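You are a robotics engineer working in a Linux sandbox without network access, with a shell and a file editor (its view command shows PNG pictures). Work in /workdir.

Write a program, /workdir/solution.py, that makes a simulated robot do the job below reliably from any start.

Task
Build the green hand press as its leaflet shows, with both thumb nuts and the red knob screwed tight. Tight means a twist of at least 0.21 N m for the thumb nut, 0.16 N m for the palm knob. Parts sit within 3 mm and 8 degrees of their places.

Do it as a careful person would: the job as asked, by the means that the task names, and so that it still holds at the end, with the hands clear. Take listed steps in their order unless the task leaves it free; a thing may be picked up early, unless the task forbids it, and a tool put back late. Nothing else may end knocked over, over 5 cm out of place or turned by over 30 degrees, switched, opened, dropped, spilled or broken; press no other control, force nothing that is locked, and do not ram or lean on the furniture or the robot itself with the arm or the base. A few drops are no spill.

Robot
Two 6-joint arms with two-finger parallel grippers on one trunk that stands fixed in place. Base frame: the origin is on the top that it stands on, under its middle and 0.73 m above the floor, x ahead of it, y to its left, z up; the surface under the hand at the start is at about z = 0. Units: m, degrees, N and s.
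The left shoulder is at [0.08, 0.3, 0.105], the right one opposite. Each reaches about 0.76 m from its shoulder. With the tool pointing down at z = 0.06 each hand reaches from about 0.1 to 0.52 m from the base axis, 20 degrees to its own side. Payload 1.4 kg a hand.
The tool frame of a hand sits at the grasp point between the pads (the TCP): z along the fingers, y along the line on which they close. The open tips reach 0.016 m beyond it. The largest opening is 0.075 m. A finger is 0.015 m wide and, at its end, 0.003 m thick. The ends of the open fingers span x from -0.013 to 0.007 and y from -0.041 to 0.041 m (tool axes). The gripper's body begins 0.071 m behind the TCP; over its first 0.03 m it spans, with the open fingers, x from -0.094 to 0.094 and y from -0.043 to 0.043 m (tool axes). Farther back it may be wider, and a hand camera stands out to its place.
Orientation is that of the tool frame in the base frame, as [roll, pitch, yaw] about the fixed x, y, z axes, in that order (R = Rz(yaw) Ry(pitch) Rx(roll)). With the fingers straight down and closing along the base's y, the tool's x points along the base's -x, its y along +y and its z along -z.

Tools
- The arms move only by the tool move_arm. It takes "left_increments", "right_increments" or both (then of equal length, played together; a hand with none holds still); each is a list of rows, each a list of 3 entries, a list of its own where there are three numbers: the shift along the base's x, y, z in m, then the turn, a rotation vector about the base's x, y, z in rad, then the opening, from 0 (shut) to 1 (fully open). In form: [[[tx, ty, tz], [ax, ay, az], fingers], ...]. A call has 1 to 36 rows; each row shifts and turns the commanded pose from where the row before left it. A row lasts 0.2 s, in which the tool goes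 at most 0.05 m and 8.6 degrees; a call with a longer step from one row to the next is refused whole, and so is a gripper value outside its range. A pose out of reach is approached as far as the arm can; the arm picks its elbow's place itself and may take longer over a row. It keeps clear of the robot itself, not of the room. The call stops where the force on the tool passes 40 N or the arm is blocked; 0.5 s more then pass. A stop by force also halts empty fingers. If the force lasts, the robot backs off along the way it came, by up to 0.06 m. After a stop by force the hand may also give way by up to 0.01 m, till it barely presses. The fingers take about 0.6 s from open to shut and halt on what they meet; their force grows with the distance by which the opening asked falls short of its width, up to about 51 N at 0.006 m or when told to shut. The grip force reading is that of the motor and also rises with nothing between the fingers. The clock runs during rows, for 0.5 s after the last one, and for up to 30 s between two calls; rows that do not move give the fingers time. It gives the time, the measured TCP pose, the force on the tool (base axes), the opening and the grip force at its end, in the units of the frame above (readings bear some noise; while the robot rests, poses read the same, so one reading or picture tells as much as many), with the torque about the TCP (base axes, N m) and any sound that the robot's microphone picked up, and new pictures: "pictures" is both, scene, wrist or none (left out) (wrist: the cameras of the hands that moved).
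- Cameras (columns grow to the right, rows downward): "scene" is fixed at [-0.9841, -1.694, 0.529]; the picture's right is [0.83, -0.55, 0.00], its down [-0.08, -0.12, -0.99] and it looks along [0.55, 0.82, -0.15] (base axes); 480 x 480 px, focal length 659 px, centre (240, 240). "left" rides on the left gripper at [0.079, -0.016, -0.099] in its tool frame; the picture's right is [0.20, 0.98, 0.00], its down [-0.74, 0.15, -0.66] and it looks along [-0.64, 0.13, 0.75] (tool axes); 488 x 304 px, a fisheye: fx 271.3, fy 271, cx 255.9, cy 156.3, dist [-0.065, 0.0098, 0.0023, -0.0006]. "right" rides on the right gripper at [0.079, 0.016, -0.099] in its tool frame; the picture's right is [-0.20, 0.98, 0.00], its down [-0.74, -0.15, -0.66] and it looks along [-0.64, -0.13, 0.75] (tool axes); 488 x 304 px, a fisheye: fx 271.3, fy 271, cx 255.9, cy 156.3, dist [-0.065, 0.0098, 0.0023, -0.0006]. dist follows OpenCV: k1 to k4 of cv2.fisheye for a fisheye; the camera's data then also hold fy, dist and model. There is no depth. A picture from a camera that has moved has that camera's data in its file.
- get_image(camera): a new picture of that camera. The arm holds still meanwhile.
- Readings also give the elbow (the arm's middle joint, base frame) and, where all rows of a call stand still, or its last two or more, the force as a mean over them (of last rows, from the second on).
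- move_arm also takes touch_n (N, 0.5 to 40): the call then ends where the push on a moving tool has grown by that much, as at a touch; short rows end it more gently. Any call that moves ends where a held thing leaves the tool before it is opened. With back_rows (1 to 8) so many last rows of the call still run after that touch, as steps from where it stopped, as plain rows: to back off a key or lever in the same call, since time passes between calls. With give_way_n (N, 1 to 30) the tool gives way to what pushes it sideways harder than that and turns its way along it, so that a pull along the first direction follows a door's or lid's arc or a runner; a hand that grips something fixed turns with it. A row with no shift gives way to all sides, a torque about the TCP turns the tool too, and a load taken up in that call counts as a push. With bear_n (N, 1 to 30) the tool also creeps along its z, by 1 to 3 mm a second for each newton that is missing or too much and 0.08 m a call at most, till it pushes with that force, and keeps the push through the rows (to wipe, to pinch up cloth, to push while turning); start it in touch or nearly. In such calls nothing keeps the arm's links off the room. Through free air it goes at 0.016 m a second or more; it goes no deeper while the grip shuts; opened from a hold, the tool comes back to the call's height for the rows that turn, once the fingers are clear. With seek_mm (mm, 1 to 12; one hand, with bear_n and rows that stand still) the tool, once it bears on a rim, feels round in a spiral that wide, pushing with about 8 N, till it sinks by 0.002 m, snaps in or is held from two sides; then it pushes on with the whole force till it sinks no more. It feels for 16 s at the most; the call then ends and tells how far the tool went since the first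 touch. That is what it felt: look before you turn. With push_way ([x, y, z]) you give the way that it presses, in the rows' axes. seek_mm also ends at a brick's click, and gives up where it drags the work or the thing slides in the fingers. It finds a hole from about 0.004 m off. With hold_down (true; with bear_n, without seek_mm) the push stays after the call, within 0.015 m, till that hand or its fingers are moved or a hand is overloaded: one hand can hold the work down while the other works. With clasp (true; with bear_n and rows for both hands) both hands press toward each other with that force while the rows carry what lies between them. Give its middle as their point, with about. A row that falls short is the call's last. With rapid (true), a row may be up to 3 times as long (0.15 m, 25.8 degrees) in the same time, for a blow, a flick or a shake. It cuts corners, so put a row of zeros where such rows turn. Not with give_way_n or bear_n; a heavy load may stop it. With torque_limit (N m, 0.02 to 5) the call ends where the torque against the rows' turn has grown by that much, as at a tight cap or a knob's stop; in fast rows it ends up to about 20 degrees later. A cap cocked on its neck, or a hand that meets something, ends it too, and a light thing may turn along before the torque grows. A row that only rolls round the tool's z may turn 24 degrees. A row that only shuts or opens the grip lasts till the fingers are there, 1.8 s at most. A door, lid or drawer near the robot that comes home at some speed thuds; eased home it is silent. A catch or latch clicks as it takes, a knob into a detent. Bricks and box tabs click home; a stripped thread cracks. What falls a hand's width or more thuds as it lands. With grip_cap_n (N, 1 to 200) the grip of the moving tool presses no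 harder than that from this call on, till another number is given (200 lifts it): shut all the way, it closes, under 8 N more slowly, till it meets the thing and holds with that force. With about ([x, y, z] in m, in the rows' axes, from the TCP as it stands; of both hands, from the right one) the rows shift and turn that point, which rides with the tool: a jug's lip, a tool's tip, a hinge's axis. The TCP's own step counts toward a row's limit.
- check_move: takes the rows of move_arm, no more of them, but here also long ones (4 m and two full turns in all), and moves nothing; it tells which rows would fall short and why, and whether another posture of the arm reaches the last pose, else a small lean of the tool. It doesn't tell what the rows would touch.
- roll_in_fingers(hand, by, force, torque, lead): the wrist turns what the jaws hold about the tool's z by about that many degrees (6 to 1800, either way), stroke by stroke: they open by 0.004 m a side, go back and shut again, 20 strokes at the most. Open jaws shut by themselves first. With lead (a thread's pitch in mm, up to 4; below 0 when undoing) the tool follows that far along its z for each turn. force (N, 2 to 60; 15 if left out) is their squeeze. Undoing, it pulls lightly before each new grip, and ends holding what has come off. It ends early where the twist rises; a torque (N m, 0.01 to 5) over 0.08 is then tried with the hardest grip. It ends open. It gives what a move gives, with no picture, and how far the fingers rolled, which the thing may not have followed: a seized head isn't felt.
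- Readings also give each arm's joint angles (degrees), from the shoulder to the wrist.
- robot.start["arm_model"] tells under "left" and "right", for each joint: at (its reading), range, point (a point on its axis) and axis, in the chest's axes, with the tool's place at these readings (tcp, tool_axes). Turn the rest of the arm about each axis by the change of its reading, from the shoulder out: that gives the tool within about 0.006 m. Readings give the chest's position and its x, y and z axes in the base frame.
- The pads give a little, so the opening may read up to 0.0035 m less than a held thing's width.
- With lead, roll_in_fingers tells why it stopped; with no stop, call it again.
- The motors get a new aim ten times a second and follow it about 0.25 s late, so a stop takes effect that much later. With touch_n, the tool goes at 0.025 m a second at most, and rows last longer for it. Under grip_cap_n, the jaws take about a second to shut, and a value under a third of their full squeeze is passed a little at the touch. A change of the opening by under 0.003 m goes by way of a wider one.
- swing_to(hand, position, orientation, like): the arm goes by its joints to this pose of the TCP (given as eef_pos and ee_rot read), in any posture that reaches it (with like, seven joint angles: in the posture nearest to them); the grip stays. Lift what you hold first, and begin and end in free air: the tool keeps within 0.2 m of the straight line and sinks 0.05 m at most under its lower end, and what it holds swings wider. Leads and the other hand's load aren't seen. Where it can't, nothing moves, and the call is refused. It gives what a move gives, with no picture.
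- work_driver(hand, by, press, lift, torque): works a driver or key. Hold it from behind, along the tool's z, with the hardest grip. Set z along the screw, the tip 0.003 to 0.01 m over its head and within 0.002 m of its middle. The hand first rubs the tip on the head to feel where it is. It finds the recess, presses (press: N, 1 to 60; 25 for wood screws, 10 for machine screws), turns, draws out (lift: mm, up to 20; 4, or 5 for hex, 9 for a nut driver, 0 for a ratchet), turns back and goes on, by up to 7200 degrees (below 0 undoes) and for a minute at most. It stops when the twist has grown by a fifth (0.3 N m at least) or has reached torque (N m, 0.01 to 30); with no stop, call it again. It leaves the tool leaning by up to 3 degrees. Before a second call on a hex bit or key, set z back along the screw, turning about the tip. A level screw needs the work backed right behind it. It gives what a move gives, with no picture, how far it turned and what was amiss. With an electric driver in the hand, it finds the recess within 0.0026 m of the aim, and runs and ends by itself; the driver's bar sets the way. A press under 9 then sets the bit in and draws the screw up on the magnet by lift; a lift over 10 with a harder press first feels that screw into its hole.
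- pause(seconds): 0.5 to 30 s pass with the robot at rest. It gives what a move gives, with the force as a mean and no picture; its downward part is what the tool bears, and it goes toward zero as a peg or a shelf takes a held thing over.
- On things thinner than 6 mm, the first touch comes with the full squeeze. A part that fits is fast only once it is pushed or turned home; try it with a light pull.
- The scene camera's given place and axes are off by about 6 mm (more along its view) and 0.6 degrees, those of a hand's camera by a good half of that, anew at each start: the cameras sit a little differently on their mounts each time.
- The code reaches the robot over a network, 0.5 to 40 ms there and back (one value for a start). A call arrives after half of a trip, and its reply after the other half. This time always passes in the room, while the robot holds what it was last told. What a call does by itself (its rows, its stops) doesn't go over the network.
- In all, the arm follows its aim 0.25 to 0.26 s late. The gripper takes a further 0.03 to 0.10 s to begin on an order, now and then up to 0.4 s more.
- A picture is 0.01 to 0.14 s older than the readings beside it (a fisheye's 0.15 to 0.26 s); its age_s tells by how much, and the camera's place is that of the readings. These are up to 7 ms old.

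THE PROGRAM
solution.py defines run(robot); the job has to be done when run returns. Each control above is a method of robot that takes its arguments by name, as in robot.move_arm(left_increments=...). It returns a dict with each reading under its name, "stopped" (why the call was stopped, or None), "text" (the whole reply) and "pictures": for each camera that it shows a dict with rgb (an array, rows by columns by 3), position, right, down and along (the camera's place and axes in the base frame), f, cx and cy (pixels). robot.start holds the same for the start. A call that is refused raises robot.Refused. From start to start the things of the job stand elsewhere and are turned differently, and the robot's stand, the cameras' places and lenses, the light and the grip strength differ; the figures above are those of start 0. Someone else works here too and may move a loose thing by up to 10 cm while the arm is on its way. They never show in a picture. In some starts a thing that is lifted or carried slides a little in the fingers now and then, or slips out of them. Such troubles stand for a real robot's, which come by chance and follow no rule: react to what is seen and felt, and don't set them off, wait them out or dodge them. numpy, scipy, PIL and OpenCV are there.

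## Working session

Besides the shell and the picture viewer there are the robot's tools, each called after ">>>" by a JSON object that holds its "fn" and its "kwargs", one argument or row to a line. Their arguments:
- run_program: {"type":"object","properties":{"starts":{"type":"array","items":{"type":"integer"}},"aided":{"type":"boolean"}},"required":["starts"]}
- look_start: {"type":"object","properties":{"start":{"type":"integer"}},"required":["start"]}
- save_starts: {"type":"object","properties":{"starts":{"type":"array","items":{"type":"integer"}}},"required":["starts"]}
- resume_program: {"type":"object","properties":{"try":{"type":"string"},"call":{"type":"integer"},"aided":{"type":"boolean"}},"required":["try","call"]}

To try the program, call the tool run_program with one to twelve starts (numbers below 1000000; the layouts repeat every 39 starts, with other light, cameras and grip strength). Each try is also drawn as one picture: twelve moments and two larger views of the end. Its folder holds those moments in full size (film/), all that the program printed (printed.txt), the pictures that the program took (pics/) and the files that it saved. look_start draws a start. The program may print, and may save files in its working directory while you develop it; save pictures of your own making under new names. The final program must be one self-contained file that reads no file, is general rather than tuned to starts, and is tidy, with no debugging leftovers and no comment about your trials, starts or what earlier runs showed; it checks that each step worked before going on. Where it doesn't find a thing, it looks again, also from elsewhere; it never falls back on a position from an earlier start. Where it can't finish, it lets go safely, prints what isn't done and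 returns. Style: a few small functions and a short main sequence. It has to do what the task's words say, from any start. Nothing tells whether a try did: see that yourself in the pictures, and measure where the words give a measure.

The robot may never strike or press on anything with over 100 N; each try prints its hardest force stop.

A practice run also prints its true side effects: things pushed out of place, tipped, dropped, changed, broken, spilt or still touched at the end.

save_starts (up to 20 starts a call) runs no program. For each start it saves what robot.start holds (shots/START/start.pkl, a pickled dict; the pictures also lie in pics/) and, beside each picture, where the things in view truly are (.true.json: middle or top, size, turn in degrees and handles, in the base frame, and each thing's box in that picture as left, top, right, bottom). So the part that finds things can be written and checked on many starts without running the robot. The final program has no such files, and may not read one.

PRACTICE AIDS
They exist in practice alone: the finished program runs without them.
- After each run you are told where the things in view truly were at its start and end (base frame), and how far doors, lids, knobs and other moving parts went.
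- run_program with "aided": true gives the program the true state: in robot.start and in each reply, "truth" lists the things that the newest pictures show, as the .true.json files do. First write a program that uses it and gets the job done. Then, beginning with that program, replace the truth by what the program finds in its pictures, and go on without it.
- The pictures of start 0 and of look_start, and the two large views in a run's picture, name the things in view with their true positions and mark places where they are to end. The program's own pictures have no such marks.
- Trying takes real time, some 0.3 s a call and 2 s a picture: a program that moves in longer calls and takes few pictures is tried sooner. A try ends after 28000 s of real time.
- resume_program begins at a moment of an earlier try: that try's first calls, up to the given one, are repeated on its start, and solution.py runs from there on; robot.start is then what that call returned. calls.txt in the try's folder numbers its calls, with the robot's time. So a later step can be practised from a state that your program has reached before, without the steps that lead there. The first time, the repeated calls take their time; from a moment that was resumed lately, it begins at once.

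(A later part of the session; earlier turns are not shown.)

```bash
cd /workdir && ls -la && cat kin.py && cat ef.py
```

```text
total 100
drwxr-xr-x  7 agent agent 4096 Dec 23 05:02 .
drwxr-xr-x 22 root  root  4096 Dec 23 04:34 ..
-rw-r--r--  1 agent agent  609 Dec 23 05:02 cal1.py
-rw-r--r--  1 agent agent 1283 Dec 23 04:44 dev_head.py
-rw-r--r--  1 agent agent 1692 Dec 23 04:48 dv.py
-rw-r--r--  1 agent agent 8711 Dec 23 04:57 ef.py
-rw-r--r--  1 agent agent  599 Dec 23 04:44 far.py
-rw-r--r--  1 agent agent  852 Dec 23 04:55 fb2.py
-rw-r--r--  1 agent agent 1421 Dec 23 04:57 fb3.py
-rw-r--r--  1 agent agent  533 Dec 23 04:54 fingers.py
-rw-r--r--  1 agent agent  851 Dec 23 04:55 fitbase.py
-rw-r--r--  1 agent agent 1238 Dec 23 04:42 kin.py
-rw-r--r--  1 agent agent 1507 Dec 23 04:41 lay.py
-rw-r--r--  1 agent agent  793 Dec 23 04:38 mont.py
-rw-r--r--  1 agent agent 1505 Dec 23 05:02 parts.py
drwxr-xr-x  2 agent agent 4096 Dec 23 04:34 pics
drwxr-xr-x  9 agent agent 4096 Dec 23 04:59 runs
drwxr-xr-x 41 agent agent 4096 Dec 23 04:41 shots
-rw-r--r--  1 agent agent 2471 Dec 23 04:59 solution.py
drwxr-xr-x  3 agent agent 4096 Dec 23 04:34 start0
drwxr-xr-x  2 agent agent 4096 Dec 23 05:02 tmp
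-rw-r--r--  1 agent agent 1952 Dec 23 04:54 tri.py
import numpy as np, pickle
from scipy.spatial.transform import Rotation as Rot
S=pickle.load(open('/workdir/shots/0/start.pkl','rb'))
M=S['arm_model']
def fk(q,side='left'):
    m=M[side];R=np.eye(3);t=np.zeros(3)
    for i in range(7):
        if i==2: continue
        a=np.array(m['axis'][i]);p=np.array(m['point'][i])
        Ri=Rot.from_rotvec(a/np.linalg.norm(a)*np.radians(q[i]-m['at'][i])).as_matrix()
        t=t+R@(p-Ri@p);R=R@Ri
    return t+R@np.array(m['tcp'])+[0,0,0.105], R@np.array(m['tool_axes']).T
from scipy.optimize import least_squares
def ik(p,R,side='left'):
    m=M[side];rg=np.array(m['range']);idx=[0,1,3,4,5,6]
    def f(x):
        q=np.zeros(7);q[idx]=x;a,b=fk(q,side)
        return np.r_[(a-p)*1000,Rot.from_matrix(b@R.T).as_rotvec()*300]
    r=least_squares(f,np.array(m['at'])[idx],bounds=(rg[idx,0],rg[idx,1]))
    return r.x,np.linalg.norm(r.fun)
D=np.diag([-1.,1,-1])
if __name__=='__main__':
    np.set_printoptions(precision=0,suppress=True,linewidth=200)
    for z in (0.005,0.05,0.1,0.13,0.16,0.2,0.24):
        print('z',z)
        for r in (0.08,0.1,0.15,0.2,0.25,0.3,0.35,0.4,0.45,0.5,0.55):
            q,e=ik(np.array([0.06+r,0.3,z]),D);print('  ',r,q[1:4],round(e,1),end=';')
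        print()
"""dev edge fitter (mm units)"""
import numpy as np, cv2
from scipy.spatial.transform import Rotation as Rot
def T(R=np.eye(3),p=(0,0,0)):
    M=np.eye(4);M[:3,:3]=R;M[:3,3]=p;return M
def twist(x): return T(Rot.from_rotvec(x[3:]).as_matrix(),x[:3])
def untwist(M): return np.r_[M[:3,3],Rot.from_matrix(M[:3,:3]).as_rotvec()]
def ap(M,P): return P@M[:3,:3].T+M[:3,3]
inv=np.linalg.inv
def unit(v): return v/(np.linalg.norm(v,axis=-1,keepdims=True)+1e-12)
def flat(x,y,yaw,z=0): return T(Rot.from_euler('z',yaw,degrees=True).as_matrix(),(x,y,z))
class Solid:
    def __init__(s,rings,hole=False):
        V=np.array(rings,float);W=np.roll(V,-1,1);s.hole=hole;s.V=V.reshape(-1,3)
        up=np.broadcast_to([0,0,1.],V[:1].shape)
        if hole: s.a,s.b,s.n1,s.n2=V[0],W[0],up[0],up[0];s.sharp=np.ones(len(s.a),bool);return
        side=unit(np.cross(W[1:]-V[:-1],V[1:]-W[:-1]));N=np.concatenate([-up,side,up])
        c=lambda *a:np.concatenate([x.reshape(-1,3) for x in a])
        s.a,s.b,s.n1,s.n2=c(V,V[:-1]),c(W,V[1:]),c(N[:-1],np.roll(side,1,1)),c(N[1:],side)
        s.sharp=(s.n1*s.n2).sum(1)<0.6
        s.N=c(side,-up[:,0],up[:,0]);s.d=(s.N*c((V[:-1]+W[1:]+V[1:]+W[:-1])/4,V[0,0],V[-1,0])).sum(1)
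    def blocks(s,P,eye,margin=-0.15):
        if s.hole: return np.zeros(len(P),bool)
        f=P@s.N.T-s.d-margin;g=eye@s.N.T-s.d-margin
        with np.errstate(all='ignore'): t=f/(f-g)
        lo=np.where(f>0,np.where(g>0,2,t),0).max(1);hi=np.where((g>0)&(f<=0),t,1).min(1)
        return lo<hi
def ring(x,y,z,r,n=24,ph=0):
    a=np.arange(n)*2*np.pi/n+ph;return np.c_[x+r*np.cos(a),y+r*np.sin(a),np.full(n,z)]
def rod(x,y,prof,n=24,ph=0): return Solid([ring(x,y,z,r*(1.004 if n==24 else 1),n,ph) for z,r in prof])
def hole(x,y,z,r): return Solid([ring(x,y,z,r*1.004)],True)
def box(a,b,prof): return Solid([[(i*(a-c),j*(b-c),z) for i,j in((1,1),(-1,1),(-1,-1),(1,-1))] for z,c in prof])
class View:
    def __init__(s,c):
        s.c=c;s.rgb=c['rgb'];s.im=cv2.GaussianBlur(c['rgb'].astype(np.float32),(0,0),0.6)
        s.M=T(Rot.from_matrix(np.array([c['right'],c['down'],c['along']]).T).as_matrix(),np.array(c['position'])*1000)
    def proj(s,Q):
        c=s.c;r=np.hypot(Q[...,0],Q[...,1]);t=np.arctan2(r,Q[...,2]);k=c['dist'];t2=t*t
        m=t*(1+t2*(k[0]+t2*(k[1]+t2*(k[2]+t2*k[3]))))/np.maximum(r,1e-9)
        return np.stack([c['cx']+c['f']*m*Q[...,0],c['cy']+c['fy']*m*Q[...,1]],-1)
def samples(v,shape,M,others=(),step=3):
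    """M: camera-from-part. returns solid idx, edge idx, frac, weight"""
    eye=inv(M)[:3,3];out=[]
    for i,s in enumerate(shape):
        e=eye-(s.a+s.b)/2;v1=(e*s.n1).sum(1)>0;v2=(e*s.n2).sum(1)>0
        k=np.nonzero((v1!=v2)|(v1&v2&s.sharp))[0]
        L=np.linalg.norm(v.proj(ap(M,s.a[k]))-v.proj(ap(M,s.b[k])),axis=1);n=np.maximum(1,L//step).astype(int)
        kk=np.repeat(k,n);fr=(np.arange(n.sum())-np.repeat(np.cumsum(n)-n,n)+.5)/np.repeat(n,n)
        out.append(np.c_[np.full(len(kk),i),kk,fr,np.minimum(np.repeat(L/n,n)/step,1),(v1!=v2)[kk]])
    S=np.concatenate(out);P,_=points(shape,S);uv=v.proj(ap(M,P))
    ok=(uv[:,0]>3)&(uv[:,0]<484)&(uv[:,1]>3)&(uv[:,1]<300)
    for s in shape: ok&=~s.blocks(P,eye)
    for sh,N,mg in others:
        X=inv(N)@M
        for s in sh: ok&=~s.blocks(ap(X,P),inv(N)[:3,3],mg)
    return S[ok]
def points(shape,S):
    off=np.cumsum([0]+[len(s.a) for s in shape]);k=off[S[:,0].astype(int)]+S[:,1].astype(int)
    a=np.concatenate([s.a for s in shape])[k];b=np.concatenate([s.b for s in shape])[k]
    return a+(b-a)*S[:,2:3],unit(b-a)
def match(v,shape,M,S,rad):
    P,Tn=points(shape,S);uv=v.proj(ap(M,P));t=unit(v.proj(ap(M,P+Tn*0.1))-uv);n=np.c_[-t[:,1],t[:,0]]
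    o=np.arange(-rad-1.5,rad+1.51,0.5)
    prof=sum(cv2.remap(v.im,(uv[:,None]+n[:,None]*o[None,:,None]+t[:,None]*a).astype(np.float32),None,cv2.INTER_CUBIC,borderMode=cv2.BORDER_REPLICATE) for a in(-1,0,1))/3
    g=np.linalg.norm(prof[:,2:]-prof[:,:-2],axis=2);o=o[2:-2]
    c,l,r=g[:,1:-1],g[:,:-2],g[:,2:]
    tint=np.array([getattr(s,'tint',(0,0,0)) for s in shape],float)[S[:,0].astype(int)]*S[:,4:5]
    ctr=np.array([s.V.mean(0) for s in shape])[S[:,0].astype(int)]
    out=np.sign(((uv-v.proj(ap(M,ctr)))*n).sum(1))
    tp=(np.log(np.maximum(prof,0)+8)*tint[:,None]).sum(2);pol=np.clip((tp[:,:-4]-tp[:,4:])*out[:,None]/0.1,0.15,1)
    sc=np.where((c>=l)&(c>=r),pol*np.sqrt(c)*np.exp(-0.5*(o/rad*1.3)**2),0);j=sc.argmax(1);i=np.arange(len(j))
    c,l,r=c[i,j],l[i,j],r[i,j];d=o[j]+0.25*(l-r)/np.minimum(l-2*c+r,-1e-6)
    w=np.where(sc[i,j]>0,np.clip((c-2)/10,0,1),0)*S[:,3]
    return uv+n*d[:,None],n,w
def resid(v,shape,M,S,tgt,n):
    P,_=points(shape,S);return ((v.proj(ap(M,P))-tgt)*n).sum(1)
def fit(v,shape,M0,others=(),rads=(8,6,4,3,2,2),sig=(10,10,10,.1,.1,.1),prior=None):
    M=M0;prior=M0 if prior is None else prior;Pi=np.diag(1/np.array(sig,float)**2)
    for rad in rads:
        S=samples(v,shape,M,others);tgt,n,w=match(v,shape,M,S,rad);P,_=points(shape,S)
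        for it in range(4):
            uv=v.proj(ap(M,P));r=((uv-tgt)*n).sum(1)
            g=np.stack([((v.proj(ap(M,P+e*0.01))-uv)*n).sum(1)/0.01 for e in np.eye(3)],1);J=np.c_[g,np.cross(P,g)]
            W=w/(1+(r/(rad/5))**2)**1.5;H=J.T@(J*W[:,None])+Pi
            M=M@twist(-np.linalg.solve(H,J.T@(W*r)+Pi@untwist(inv(prior)@M)))
    return M,dict(S=S,tgt=tgt,n=n,w=w,r=r,H=H,q=(w*(abs(r)<0.7)).sum()/S[:,3].sum())
def draw(v,shape,M,info=None,others=(),z=4,pad=15,crop=True):
    S=samples(v,shape,M,others);P,_=points(shape,S);uv=v.proj(ap(M,P))
    im=cv2.resize(cv2.convertScaleAbs(v.rgb[:,:,::-1],alpha=1.3),None,fx=z,fy=z,interpolation=cv2.INTER_CUBIC)
    for p in uv: cv2.circle(im,tuple(((p+.5)*z*16-8).astype(int)),16,(255,0,255),-1,cv2.LINE_AA,4)
    if not crop or not len(uv): return im
    a=np.maximum(uv.min(0)-pad,0).astype(int)*z;b=(uv.max(0)+pad).astype(int)*z
    return im[a[1]:b[1],a[0]:b[0]]
def fingers(gap):
    out=[]
    for s in(1,-1):
        def rg(z,xb,th,i=0):
            y=sorted((s*(gap/2+i),s*(gap/2+th)));return [(7,y[1],z),(xb,y[1],z),(xb,y[0],z),(7,y[0],z)]
        out+=[Solid([rg(-14,-27,7.5),rg(16,-3,2)]),Solid([rg(-66,-69,24),rg(-50,-56,24),rg(-14,-27,7.5)])]
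    return out+[Solid([[(7,45,z),(-94,45,z),(-94,-45,z),(7,-45,z)] for z in(-90,-60)])]
def toolT(o,side='left'): return T(Rot.from_euler('xyz',o[side+'_ee_rot'],degrees=True).as_matrix(),np.array(o[side+'_eef_pos'])*1000)
def mkview(o):
    v=View(o['pictures']['left']);v.tool=toolT(o);v.X=inv(v.M)@v.tool;v.occ=[(fingers(o['left_finger_gap']*1000),v.X,2.5)];v.o=o;return v
def coarse(v,shape,M,others,rng=20):
    S=samples(v,shape,M,others);P,Tn=points(shape,S);uv=v.proj(ap(M,P));t=unit(v.proj(ap(M,P+Tn*0.1))-uv)
    b=cv2.GaussianBlur(v.im,(0,0),1.2);gx=cv2.Sobel(b,-1,1,0)/8;gy=cv2.Sobel(b,-1,0,1)/8
    best=(-1,);
    for dx in range(-rng,rng+1,2):
        for dy in range(-rng,rng+1,2):
            x=np.clip(uv[:,0]+dx+.5,0,487).astype(int);y=np.clip(uv[:,1]+dy+.5,0,303).astype(int)
            s=(np.minimum(np.linalg.norm(gx[y,x]*t[:,1:]-gy[y,x]*t[:,:1],axis=1),5)*S[:,3]).sum()
            if s>best[0]:best=(s,dx,dy)
    return twist(np.array([0,0,0,-best[2]/265,best[1]/265,0]))@M
from scipy.optimize import least_squares
def fitshape(views,Ms,mk,p0,free,rads=(3,2,2),sig=(10,10,10,.1,.1,.1)):
    p=dict(p0);Ms=list(Ms)
    for rad in rads:
        sh=mk(**p);D=[]
        for v,M in zip(views,Ms):
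            S=samples(v,sh,M,v.occ);D.append((S,)+match(v,sh,M,S,rad))
        def f(x):
            q=dict(p);q.update(zip(free,x[:len(free)]));sh=mk(**q);r=[]
            for k,(v,M,(S,tg,n,w)) in enumerate(zip(views,Ms,D)):
                d=x[len(free)+6*k:len(free)+6*k+6]*[1,1,1,.01,.01,.01]
                r+=[resid(v,sh,M@twist(d),S,tg,n)*np.sqrt(w),d/sig]
            return np.concatenate(r+[(x[:len(free)]-[p0[k] for k in free])*0.03])
        o=least_squares(f,np.r_[[p[k] for k in free],np.zeros(6*len(views))],loss='cauchy',f_scale=rad/6,max_nfev=12,x_scale=1.0,diff_step=None)
        p.update(zip(free,o.x));Ms=[M@twist(o.x[len(free)+6*k:len(free)+6*k+6]*[1,1,1,.01,.01,.01]) for k,M in enumerate(Ms)]
        sd=np.sqrt(np.diag(np.linalg.inv(o.jac.T@o.jac)))*0.3
    print({k:f'{p[k]:.2f}+-{s:.2f}' for k,s in zip(free,sd)})
    return p,Ms

GREEN,YELLOW,BLUE,RED,DARK=(-1,1,0),(0,1,-1),(-1,0,1),(1,-1,0),(-1,0,.5)
def tinted(t,*ss):
    for s in ss: s.tint=t
    return list(ss)
def multifit(v,shape,M0,others=(),n=6,sd=(2,2,2,.015,.015,.015),**k):
    rs=np.random.RandomState(0);best=fit(v,shape,M0,others,**k)
    for i in range(n):
        k2=dict(k);k2['prior']=M0;k2['rads']=(6,4,3,2,2)
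        c=fit(v,shape,best[0]@twist(rs.randn(6)*sd),others,**k2)
        if c[1]['q']>best[1]['q']: best=c
    return best
```

```bash
cd /workdir && cat parts.py && cat dev_head.py && cat cal1.py && cat dv.py && cat solution.py | head -120
```

```text
from dv import *
from ef import *
def base(a=79.6,b=39.5,h=18.4,c=1.7,bx=68,by=30.1,br=5.3,bh=2.45,px=55,pr=7,ph=96,sr=3.85,sh=121,dx=25,dr=3,dh=29,dt=1.8,dc=6,sc=1.4,pc=1.4):
    S=tinted(GREEN,box(a,b,[(0,c),(c,0),(h-c,0),(h,c)]))
    S+=tinted((1,-1,0),*[rod(i*bx,j*by,[(h,br),(h+bh,br)],6) for i in(1,-1) for j in(1,-1)])
    for i in(1,-1): S+=[rod(i*px,0,[(h,pr),(ph-pc,pr),(ph,pr-pc)]),rod(i*px,0,[(ph,sr),(sh-sc,sr),(sh,sr-sc)]),rod(i*dx,0,[(h,dr),(dh-dc,dr),(dh,dt)])]
    return S
def bridge(a=70,b=14,h=12,px=55,r=4.5,rc=6.7): return tinted(GREEN,box(a,b,[(0,0),(h,0)]))+[hole(px,0,h,r),hole(-px,0,h,r),hole(0,0,h,rc)]
def die(a=34,b=18,h=16,px=25,r=3.5): return tinted(YELLOW,box(a,b,[(0,0),(h,0)]))+[hole(px,0,h,r),hole(-px,0,h,r)]
def ram(a=70,b=16,z0=8,z1=22,px=55,r=7.5,pa=22,pb=14,sr=6,sh=76,tr=3.9,th=89): return [box(a,b,[(z0,0),(z1,0)]),box(pa,pb,[(0,0),(z0,0)]),hole(px,0,z1,r),hole(-px,0,z1,r),rod(0,0,[(z1,sr),(sh-1,sr),(sh,sr-1)]),rod(0,0,[(sh,tr),(th-1,tr),(th,tr-1)])]
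def collar(R=12,h=12,r=7.5): return tinted(YELLOW,rod(0,0,[(0,R),(h,R)]))+[hole(0,0,h,r)]
def nut(R=13.8,h=14,r=4.2): return tinted(DARK,rod(0,0,[(0,R),(h,R)]))+[hole(0,0,h,r)]
def spring(R=9.5,h=50,r=7.5): return tinted(BLUE,rod(0,0,[(0,R),(h,R)]))+[hole(0,0,h,r)]
def knob(R=19.5,r=11,z0=11,z1=23,r2=16,z2=27,r3=8,h=29): return tinted(RED,rod(0,0,[(0,r),(z0,r)]),rod(0,0,[(z0,R),(z1,R),(z2,r2),(h,r3)]))
import inspect
def defaults(f): return {k:v.default for k,v in inspect.signature(f).parameters.items()}
import numpy as np, pickle
from scipy.spatial.transform import Rotation as Rot
D=np.diag([-1.,1,-1])
LOG=[]
def ori(yaw=0,pitch=0,roll=0):
    return Rot.from_euler('ZYX',[yaw,-pitch,roll],degrees=True).as_matrix()@D
def pose(o,side='left'):
    return np.array(o[side+'_eef_pos']),Rot.from_euler('xyz',o[side+'_ee_rot'],degrees=True).as_matrix()
class Arm:
    def __init__(s,robot,side):
        s.r=robot;s.side=side;s.o=robot.start
        s.p,s.R=pose(s.o,side);s.g=1.0
        LOG.append(dict(tag='start',o=s.o))
    def go(s,p,R=None,g=None,pic='none',tag='',step=0.03,still=2,**k):
        R=s.R if R is None else R; g=s.g if g is None else g
        d=np.array(p)-s.p;w=Rot.from_matrix(R@s.R.T).as_rotvec()
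        n=int(max(1,np.ceil(np.linalg.norm(d)/step),np.ceil(np.linalg.norm(w)/0.12)))
        rows=[[list(d/n),list(w/n),g]]*n+[[[0,0,0],[0,0,0],g]]*still
        o=s.r.move_arm(**{s.side+'_increments':rows},pictures=pic,**k)
        s.p=np.array(p,float);s.R=R;s.g=g;s.o=o
        LOG.append(dict(tag=tag,p=s.p,R=R,o=o))
        short=[k for k in o if 'out of reach' in k]
        if o['stopped'] or short:
            print(tag,'STOP',o['stopped'],[o[k] for k in short]);s.p,s.R=pose(o,s.side)
        return o
def save():
    pickle.dump(LOG,open('log.pkl','wb'))
from parts import *
import sys
sh=base()
for r in sys.argv[1:]:
    L=load(r);out=[];B=flat(350,192,90);corr=np.eye(4);ims=[]
    for e in L:
        if e['tag']!='base': continue
        v=mkview(e['o']);M0=inv(v.M)@B
        M=coarse(v,sh,M0,v.occ,rng=20 if not out else 10);M,i=multifit(v,sh,M,v.occ,n=8 if not out else 3)
        if not out: B=v.M@M
        out.append(dict(M=M,H=i['H'],q=i['q'],cam=v.M,tool=v.tool,j=np.array(e['o']['left_joint angles']),cmd=(e['p'],e['R'])))
    print(r,[round(float(o['q']),2) for o in out])
    pickle.dump((L[0]['o']['arm_model'],out),open(f'tmp/cal_{r}.pkl','wb'))
import pickle,numpy as np,cv2
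from mont import mont
np.set_printoptions(precision=4,suppress=True,linewidth=200)
def KD(c): return np.array([[c['f'],0,c['cx']],[0,c['fy'],c['cy']],[0,0,1]]),np.array(c['dist'])
def rays(c,px):
    K,Dd=KD(c);u=cv2.fisheye.undistortPoints(np.array(px,float)[None],K,Dd)[0]
    d=np.c_[u,np.ones(len(u))]@np.array([c['right'],c['down'],c['along']]);return d/np.linalg.norm(d,axis=1)[:,None]
def plane(c,px,z=0):
    d=rays(c,px);p=np.array(c['position']);return p+d*((z-p[2])/d[:,2:])
def proj(c,P):
    Q=(np.asarray(P,float)-c['position'])@np.array([c['right'],c['down'],c['along']]).T
    r=np.hypot(Q[...,0],Q[...,1]);t=np.arctan2(r,Q[...,2]);k=c['dist']
    s=t*(1+k[0]*t**2+k[1]*t**4+k[2]*t**6+k[3]*t**8)/np.maximum(r,1e-9)
    return np.stack([c['cx']+c['f']*s*Q[...,0],c['cy']+c['fy']*s*Q[...,1]],-1)
def ortho(c,z=0,res=0.002,x=(-0.1,0.8),y=(-0.4,0.9)):
    X,Y=np.meshgrid(np.arange(x[1],x[0],-res),np.arange(y[1],y[0],-res),indexing='ij')
    P=np.stack([X,Y,X*0+z],-1)
    if 'dist' in c: uv=proj(c,P).astype(np.float32)
    else:
        Q=(P-c['position'])@np.array([c['right'],c['down'],c['along']]).T;uv=(Q[...,:2]/Q[...,2:]*c['f']+[c['cx'],c['cy']]).astype(np.float32)
    im=cv2.remap(np.ascontiguousarray(c['rgb'][:,:,::-1]),uv[...,0],uv[...,1],cv2.INTER_LINEAR)
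    for g in np.arange(-0.4,0.9,0.1):
        j=int(round((y[1]-g)/res));i=int(round((x[1]-g)/res))
        cv2.line(im,(j,0),(j,8),(0,255,255));cv2.putText(im,f'{g:.1f}',(j-8,30),0,0.35,(0,255,255));cv2.line(im,(0,i),(8,i),(0,255,255));cv2.putText(im,f'{g:.1f}',(10,i+4),0,0.35,(0,255,255))
    return im
def load(r): return pickle.load(open(f'/workdir/runs/{r}/log.pkl','rb'))
import numpy as np, pickle
from scipy.spatial.transform import Rotation as Rot
D=np.diag([-1.,1,-1])
LOG=[]
def ori(yaw=0,pitch=0,roll=0):
    return Rot.from_euler('ZYX',[yaw,-pitch,roll],degrees=True).as_matrix()@D
def pose(o,side='left'):
    return np.array(o[side+'_eef_pos']),Rot.from_euler('xyz',o[side+'_ee_rot'],degrees=True).as_matrix()
class Arm:
    def __init__(s,robot,side):
        s.r=robot;s.side=side;s.o=robot.start
        s.p,s.R=pose(s.o,side);s.g=1.0
        LOG.append(dict(tag='start',o=s.o))
    def go(s,p,R=None,g=None,pic='none',tag='',step=0.03,still=2,**k):
        R=s.R if R is None else R; g=s.g if g is None else g
        d=np.array(p)-s.p;w=Rot.from_matrix(R@s.R.T).as_rotvec()
        n=int(max(1,np.ceil(np.linalg.norm(d)/step),np.ceil(np.linalg.norm(w)/0.12)))
        rows=[[list(d/n),list(w/n),g]]*n+[[[0,0,0],[0,0,0],g]]*still
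        o=s.r.move_arm(**{s.side+'_increments':rows},pictures=pic,**k)
        s.p=np.array(p,float);s.R=R;s.g=g;s.o=o
        LOG.append(dict(tag=tag,p=s.p,R=R,o=o))
        short=[k for k in o if 'out of reach' in k]
        if o['stopped'] or short:
            print(tag,'STOP',o['stopped'],[o[k] for k in short]);s.p,s.R=pose(o,s.side)
        return o
def save():
    pickle.dump(LOG,open('log.pkl','wb'))
import cv2
CAM=np.array([0.079,-0.016,-0.099]);AL=np.array([-0.64,0.13,0.75]);DN=np.array([-0.74,0.15,-0.66])
def run(robot):
    L=Arm(robot,'left')
    L.go([0.35,0.3,0.15],ori(0,5))
    rs=np.random.RandomState(1)
    for x,y,z,yaw,pitch,roll in [(.33,.2,.15,0,0,0),(.33,.2,.15,-20,0,0),(.35,.2,.15,-50,0,0),(.35,.2,.15,-90,0,0),(.35,.2,.15,-120,0,0),(.35,.2,.15,-90,0,0),(.35,.2,.15,-50,0,0),(.33,.2,.15,-20,0,0),(.33,.2,.15,0,0,0),(.34,.2,.15,30,0,0),(.35,.2,.15,60,0,0),(.35,.2,.15,85,0,0),(.34,.2,.15,30,0,0),(.33,.2,.15,0,0,0),
        (.33,.25,.15,0,0,0),(.33,.2,.15,0,0,0),(.33,.14,.15,0,0,0),(.33,.2,.15,0,0,0),(.28,.2,.15,0,0,0),(.33,.2,.15,0,0,0),(.33,.2,.16,0,0,8),(.33,.2,.16,0,0,-8),(.33,.2,.15,0,0,0),(.35,.2,.17,0,20,0),(.35,.22,.16,-90,25,0),(.35,.16,.16,-90,25,0),(.40,.16,.16,-90,15,0),(.35,.2,.2,-40,25,0),(.25,.28,.15,-20,10,0),(.25,.1,.15,30,10,0),(.26,.1,.09,30,10,0),(.27,.2,.10,0,20,0),(.27,.2,.15,0,0,0)]:
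        L.go([x,y,z],ori(yaw,pitch,roll),pic='wrist',tag='base',g=1)
    p=np.array([.33,.2,.15]);L.go(p,ori(0,0))
    for ax in range(3):
        for d in [1,2,3,4,5,4,3,2,1,0,-1,-2,-3,0]:
            L.go(p+np.eye(3)[ax]*d*0.001,tag='step')
    save()
```

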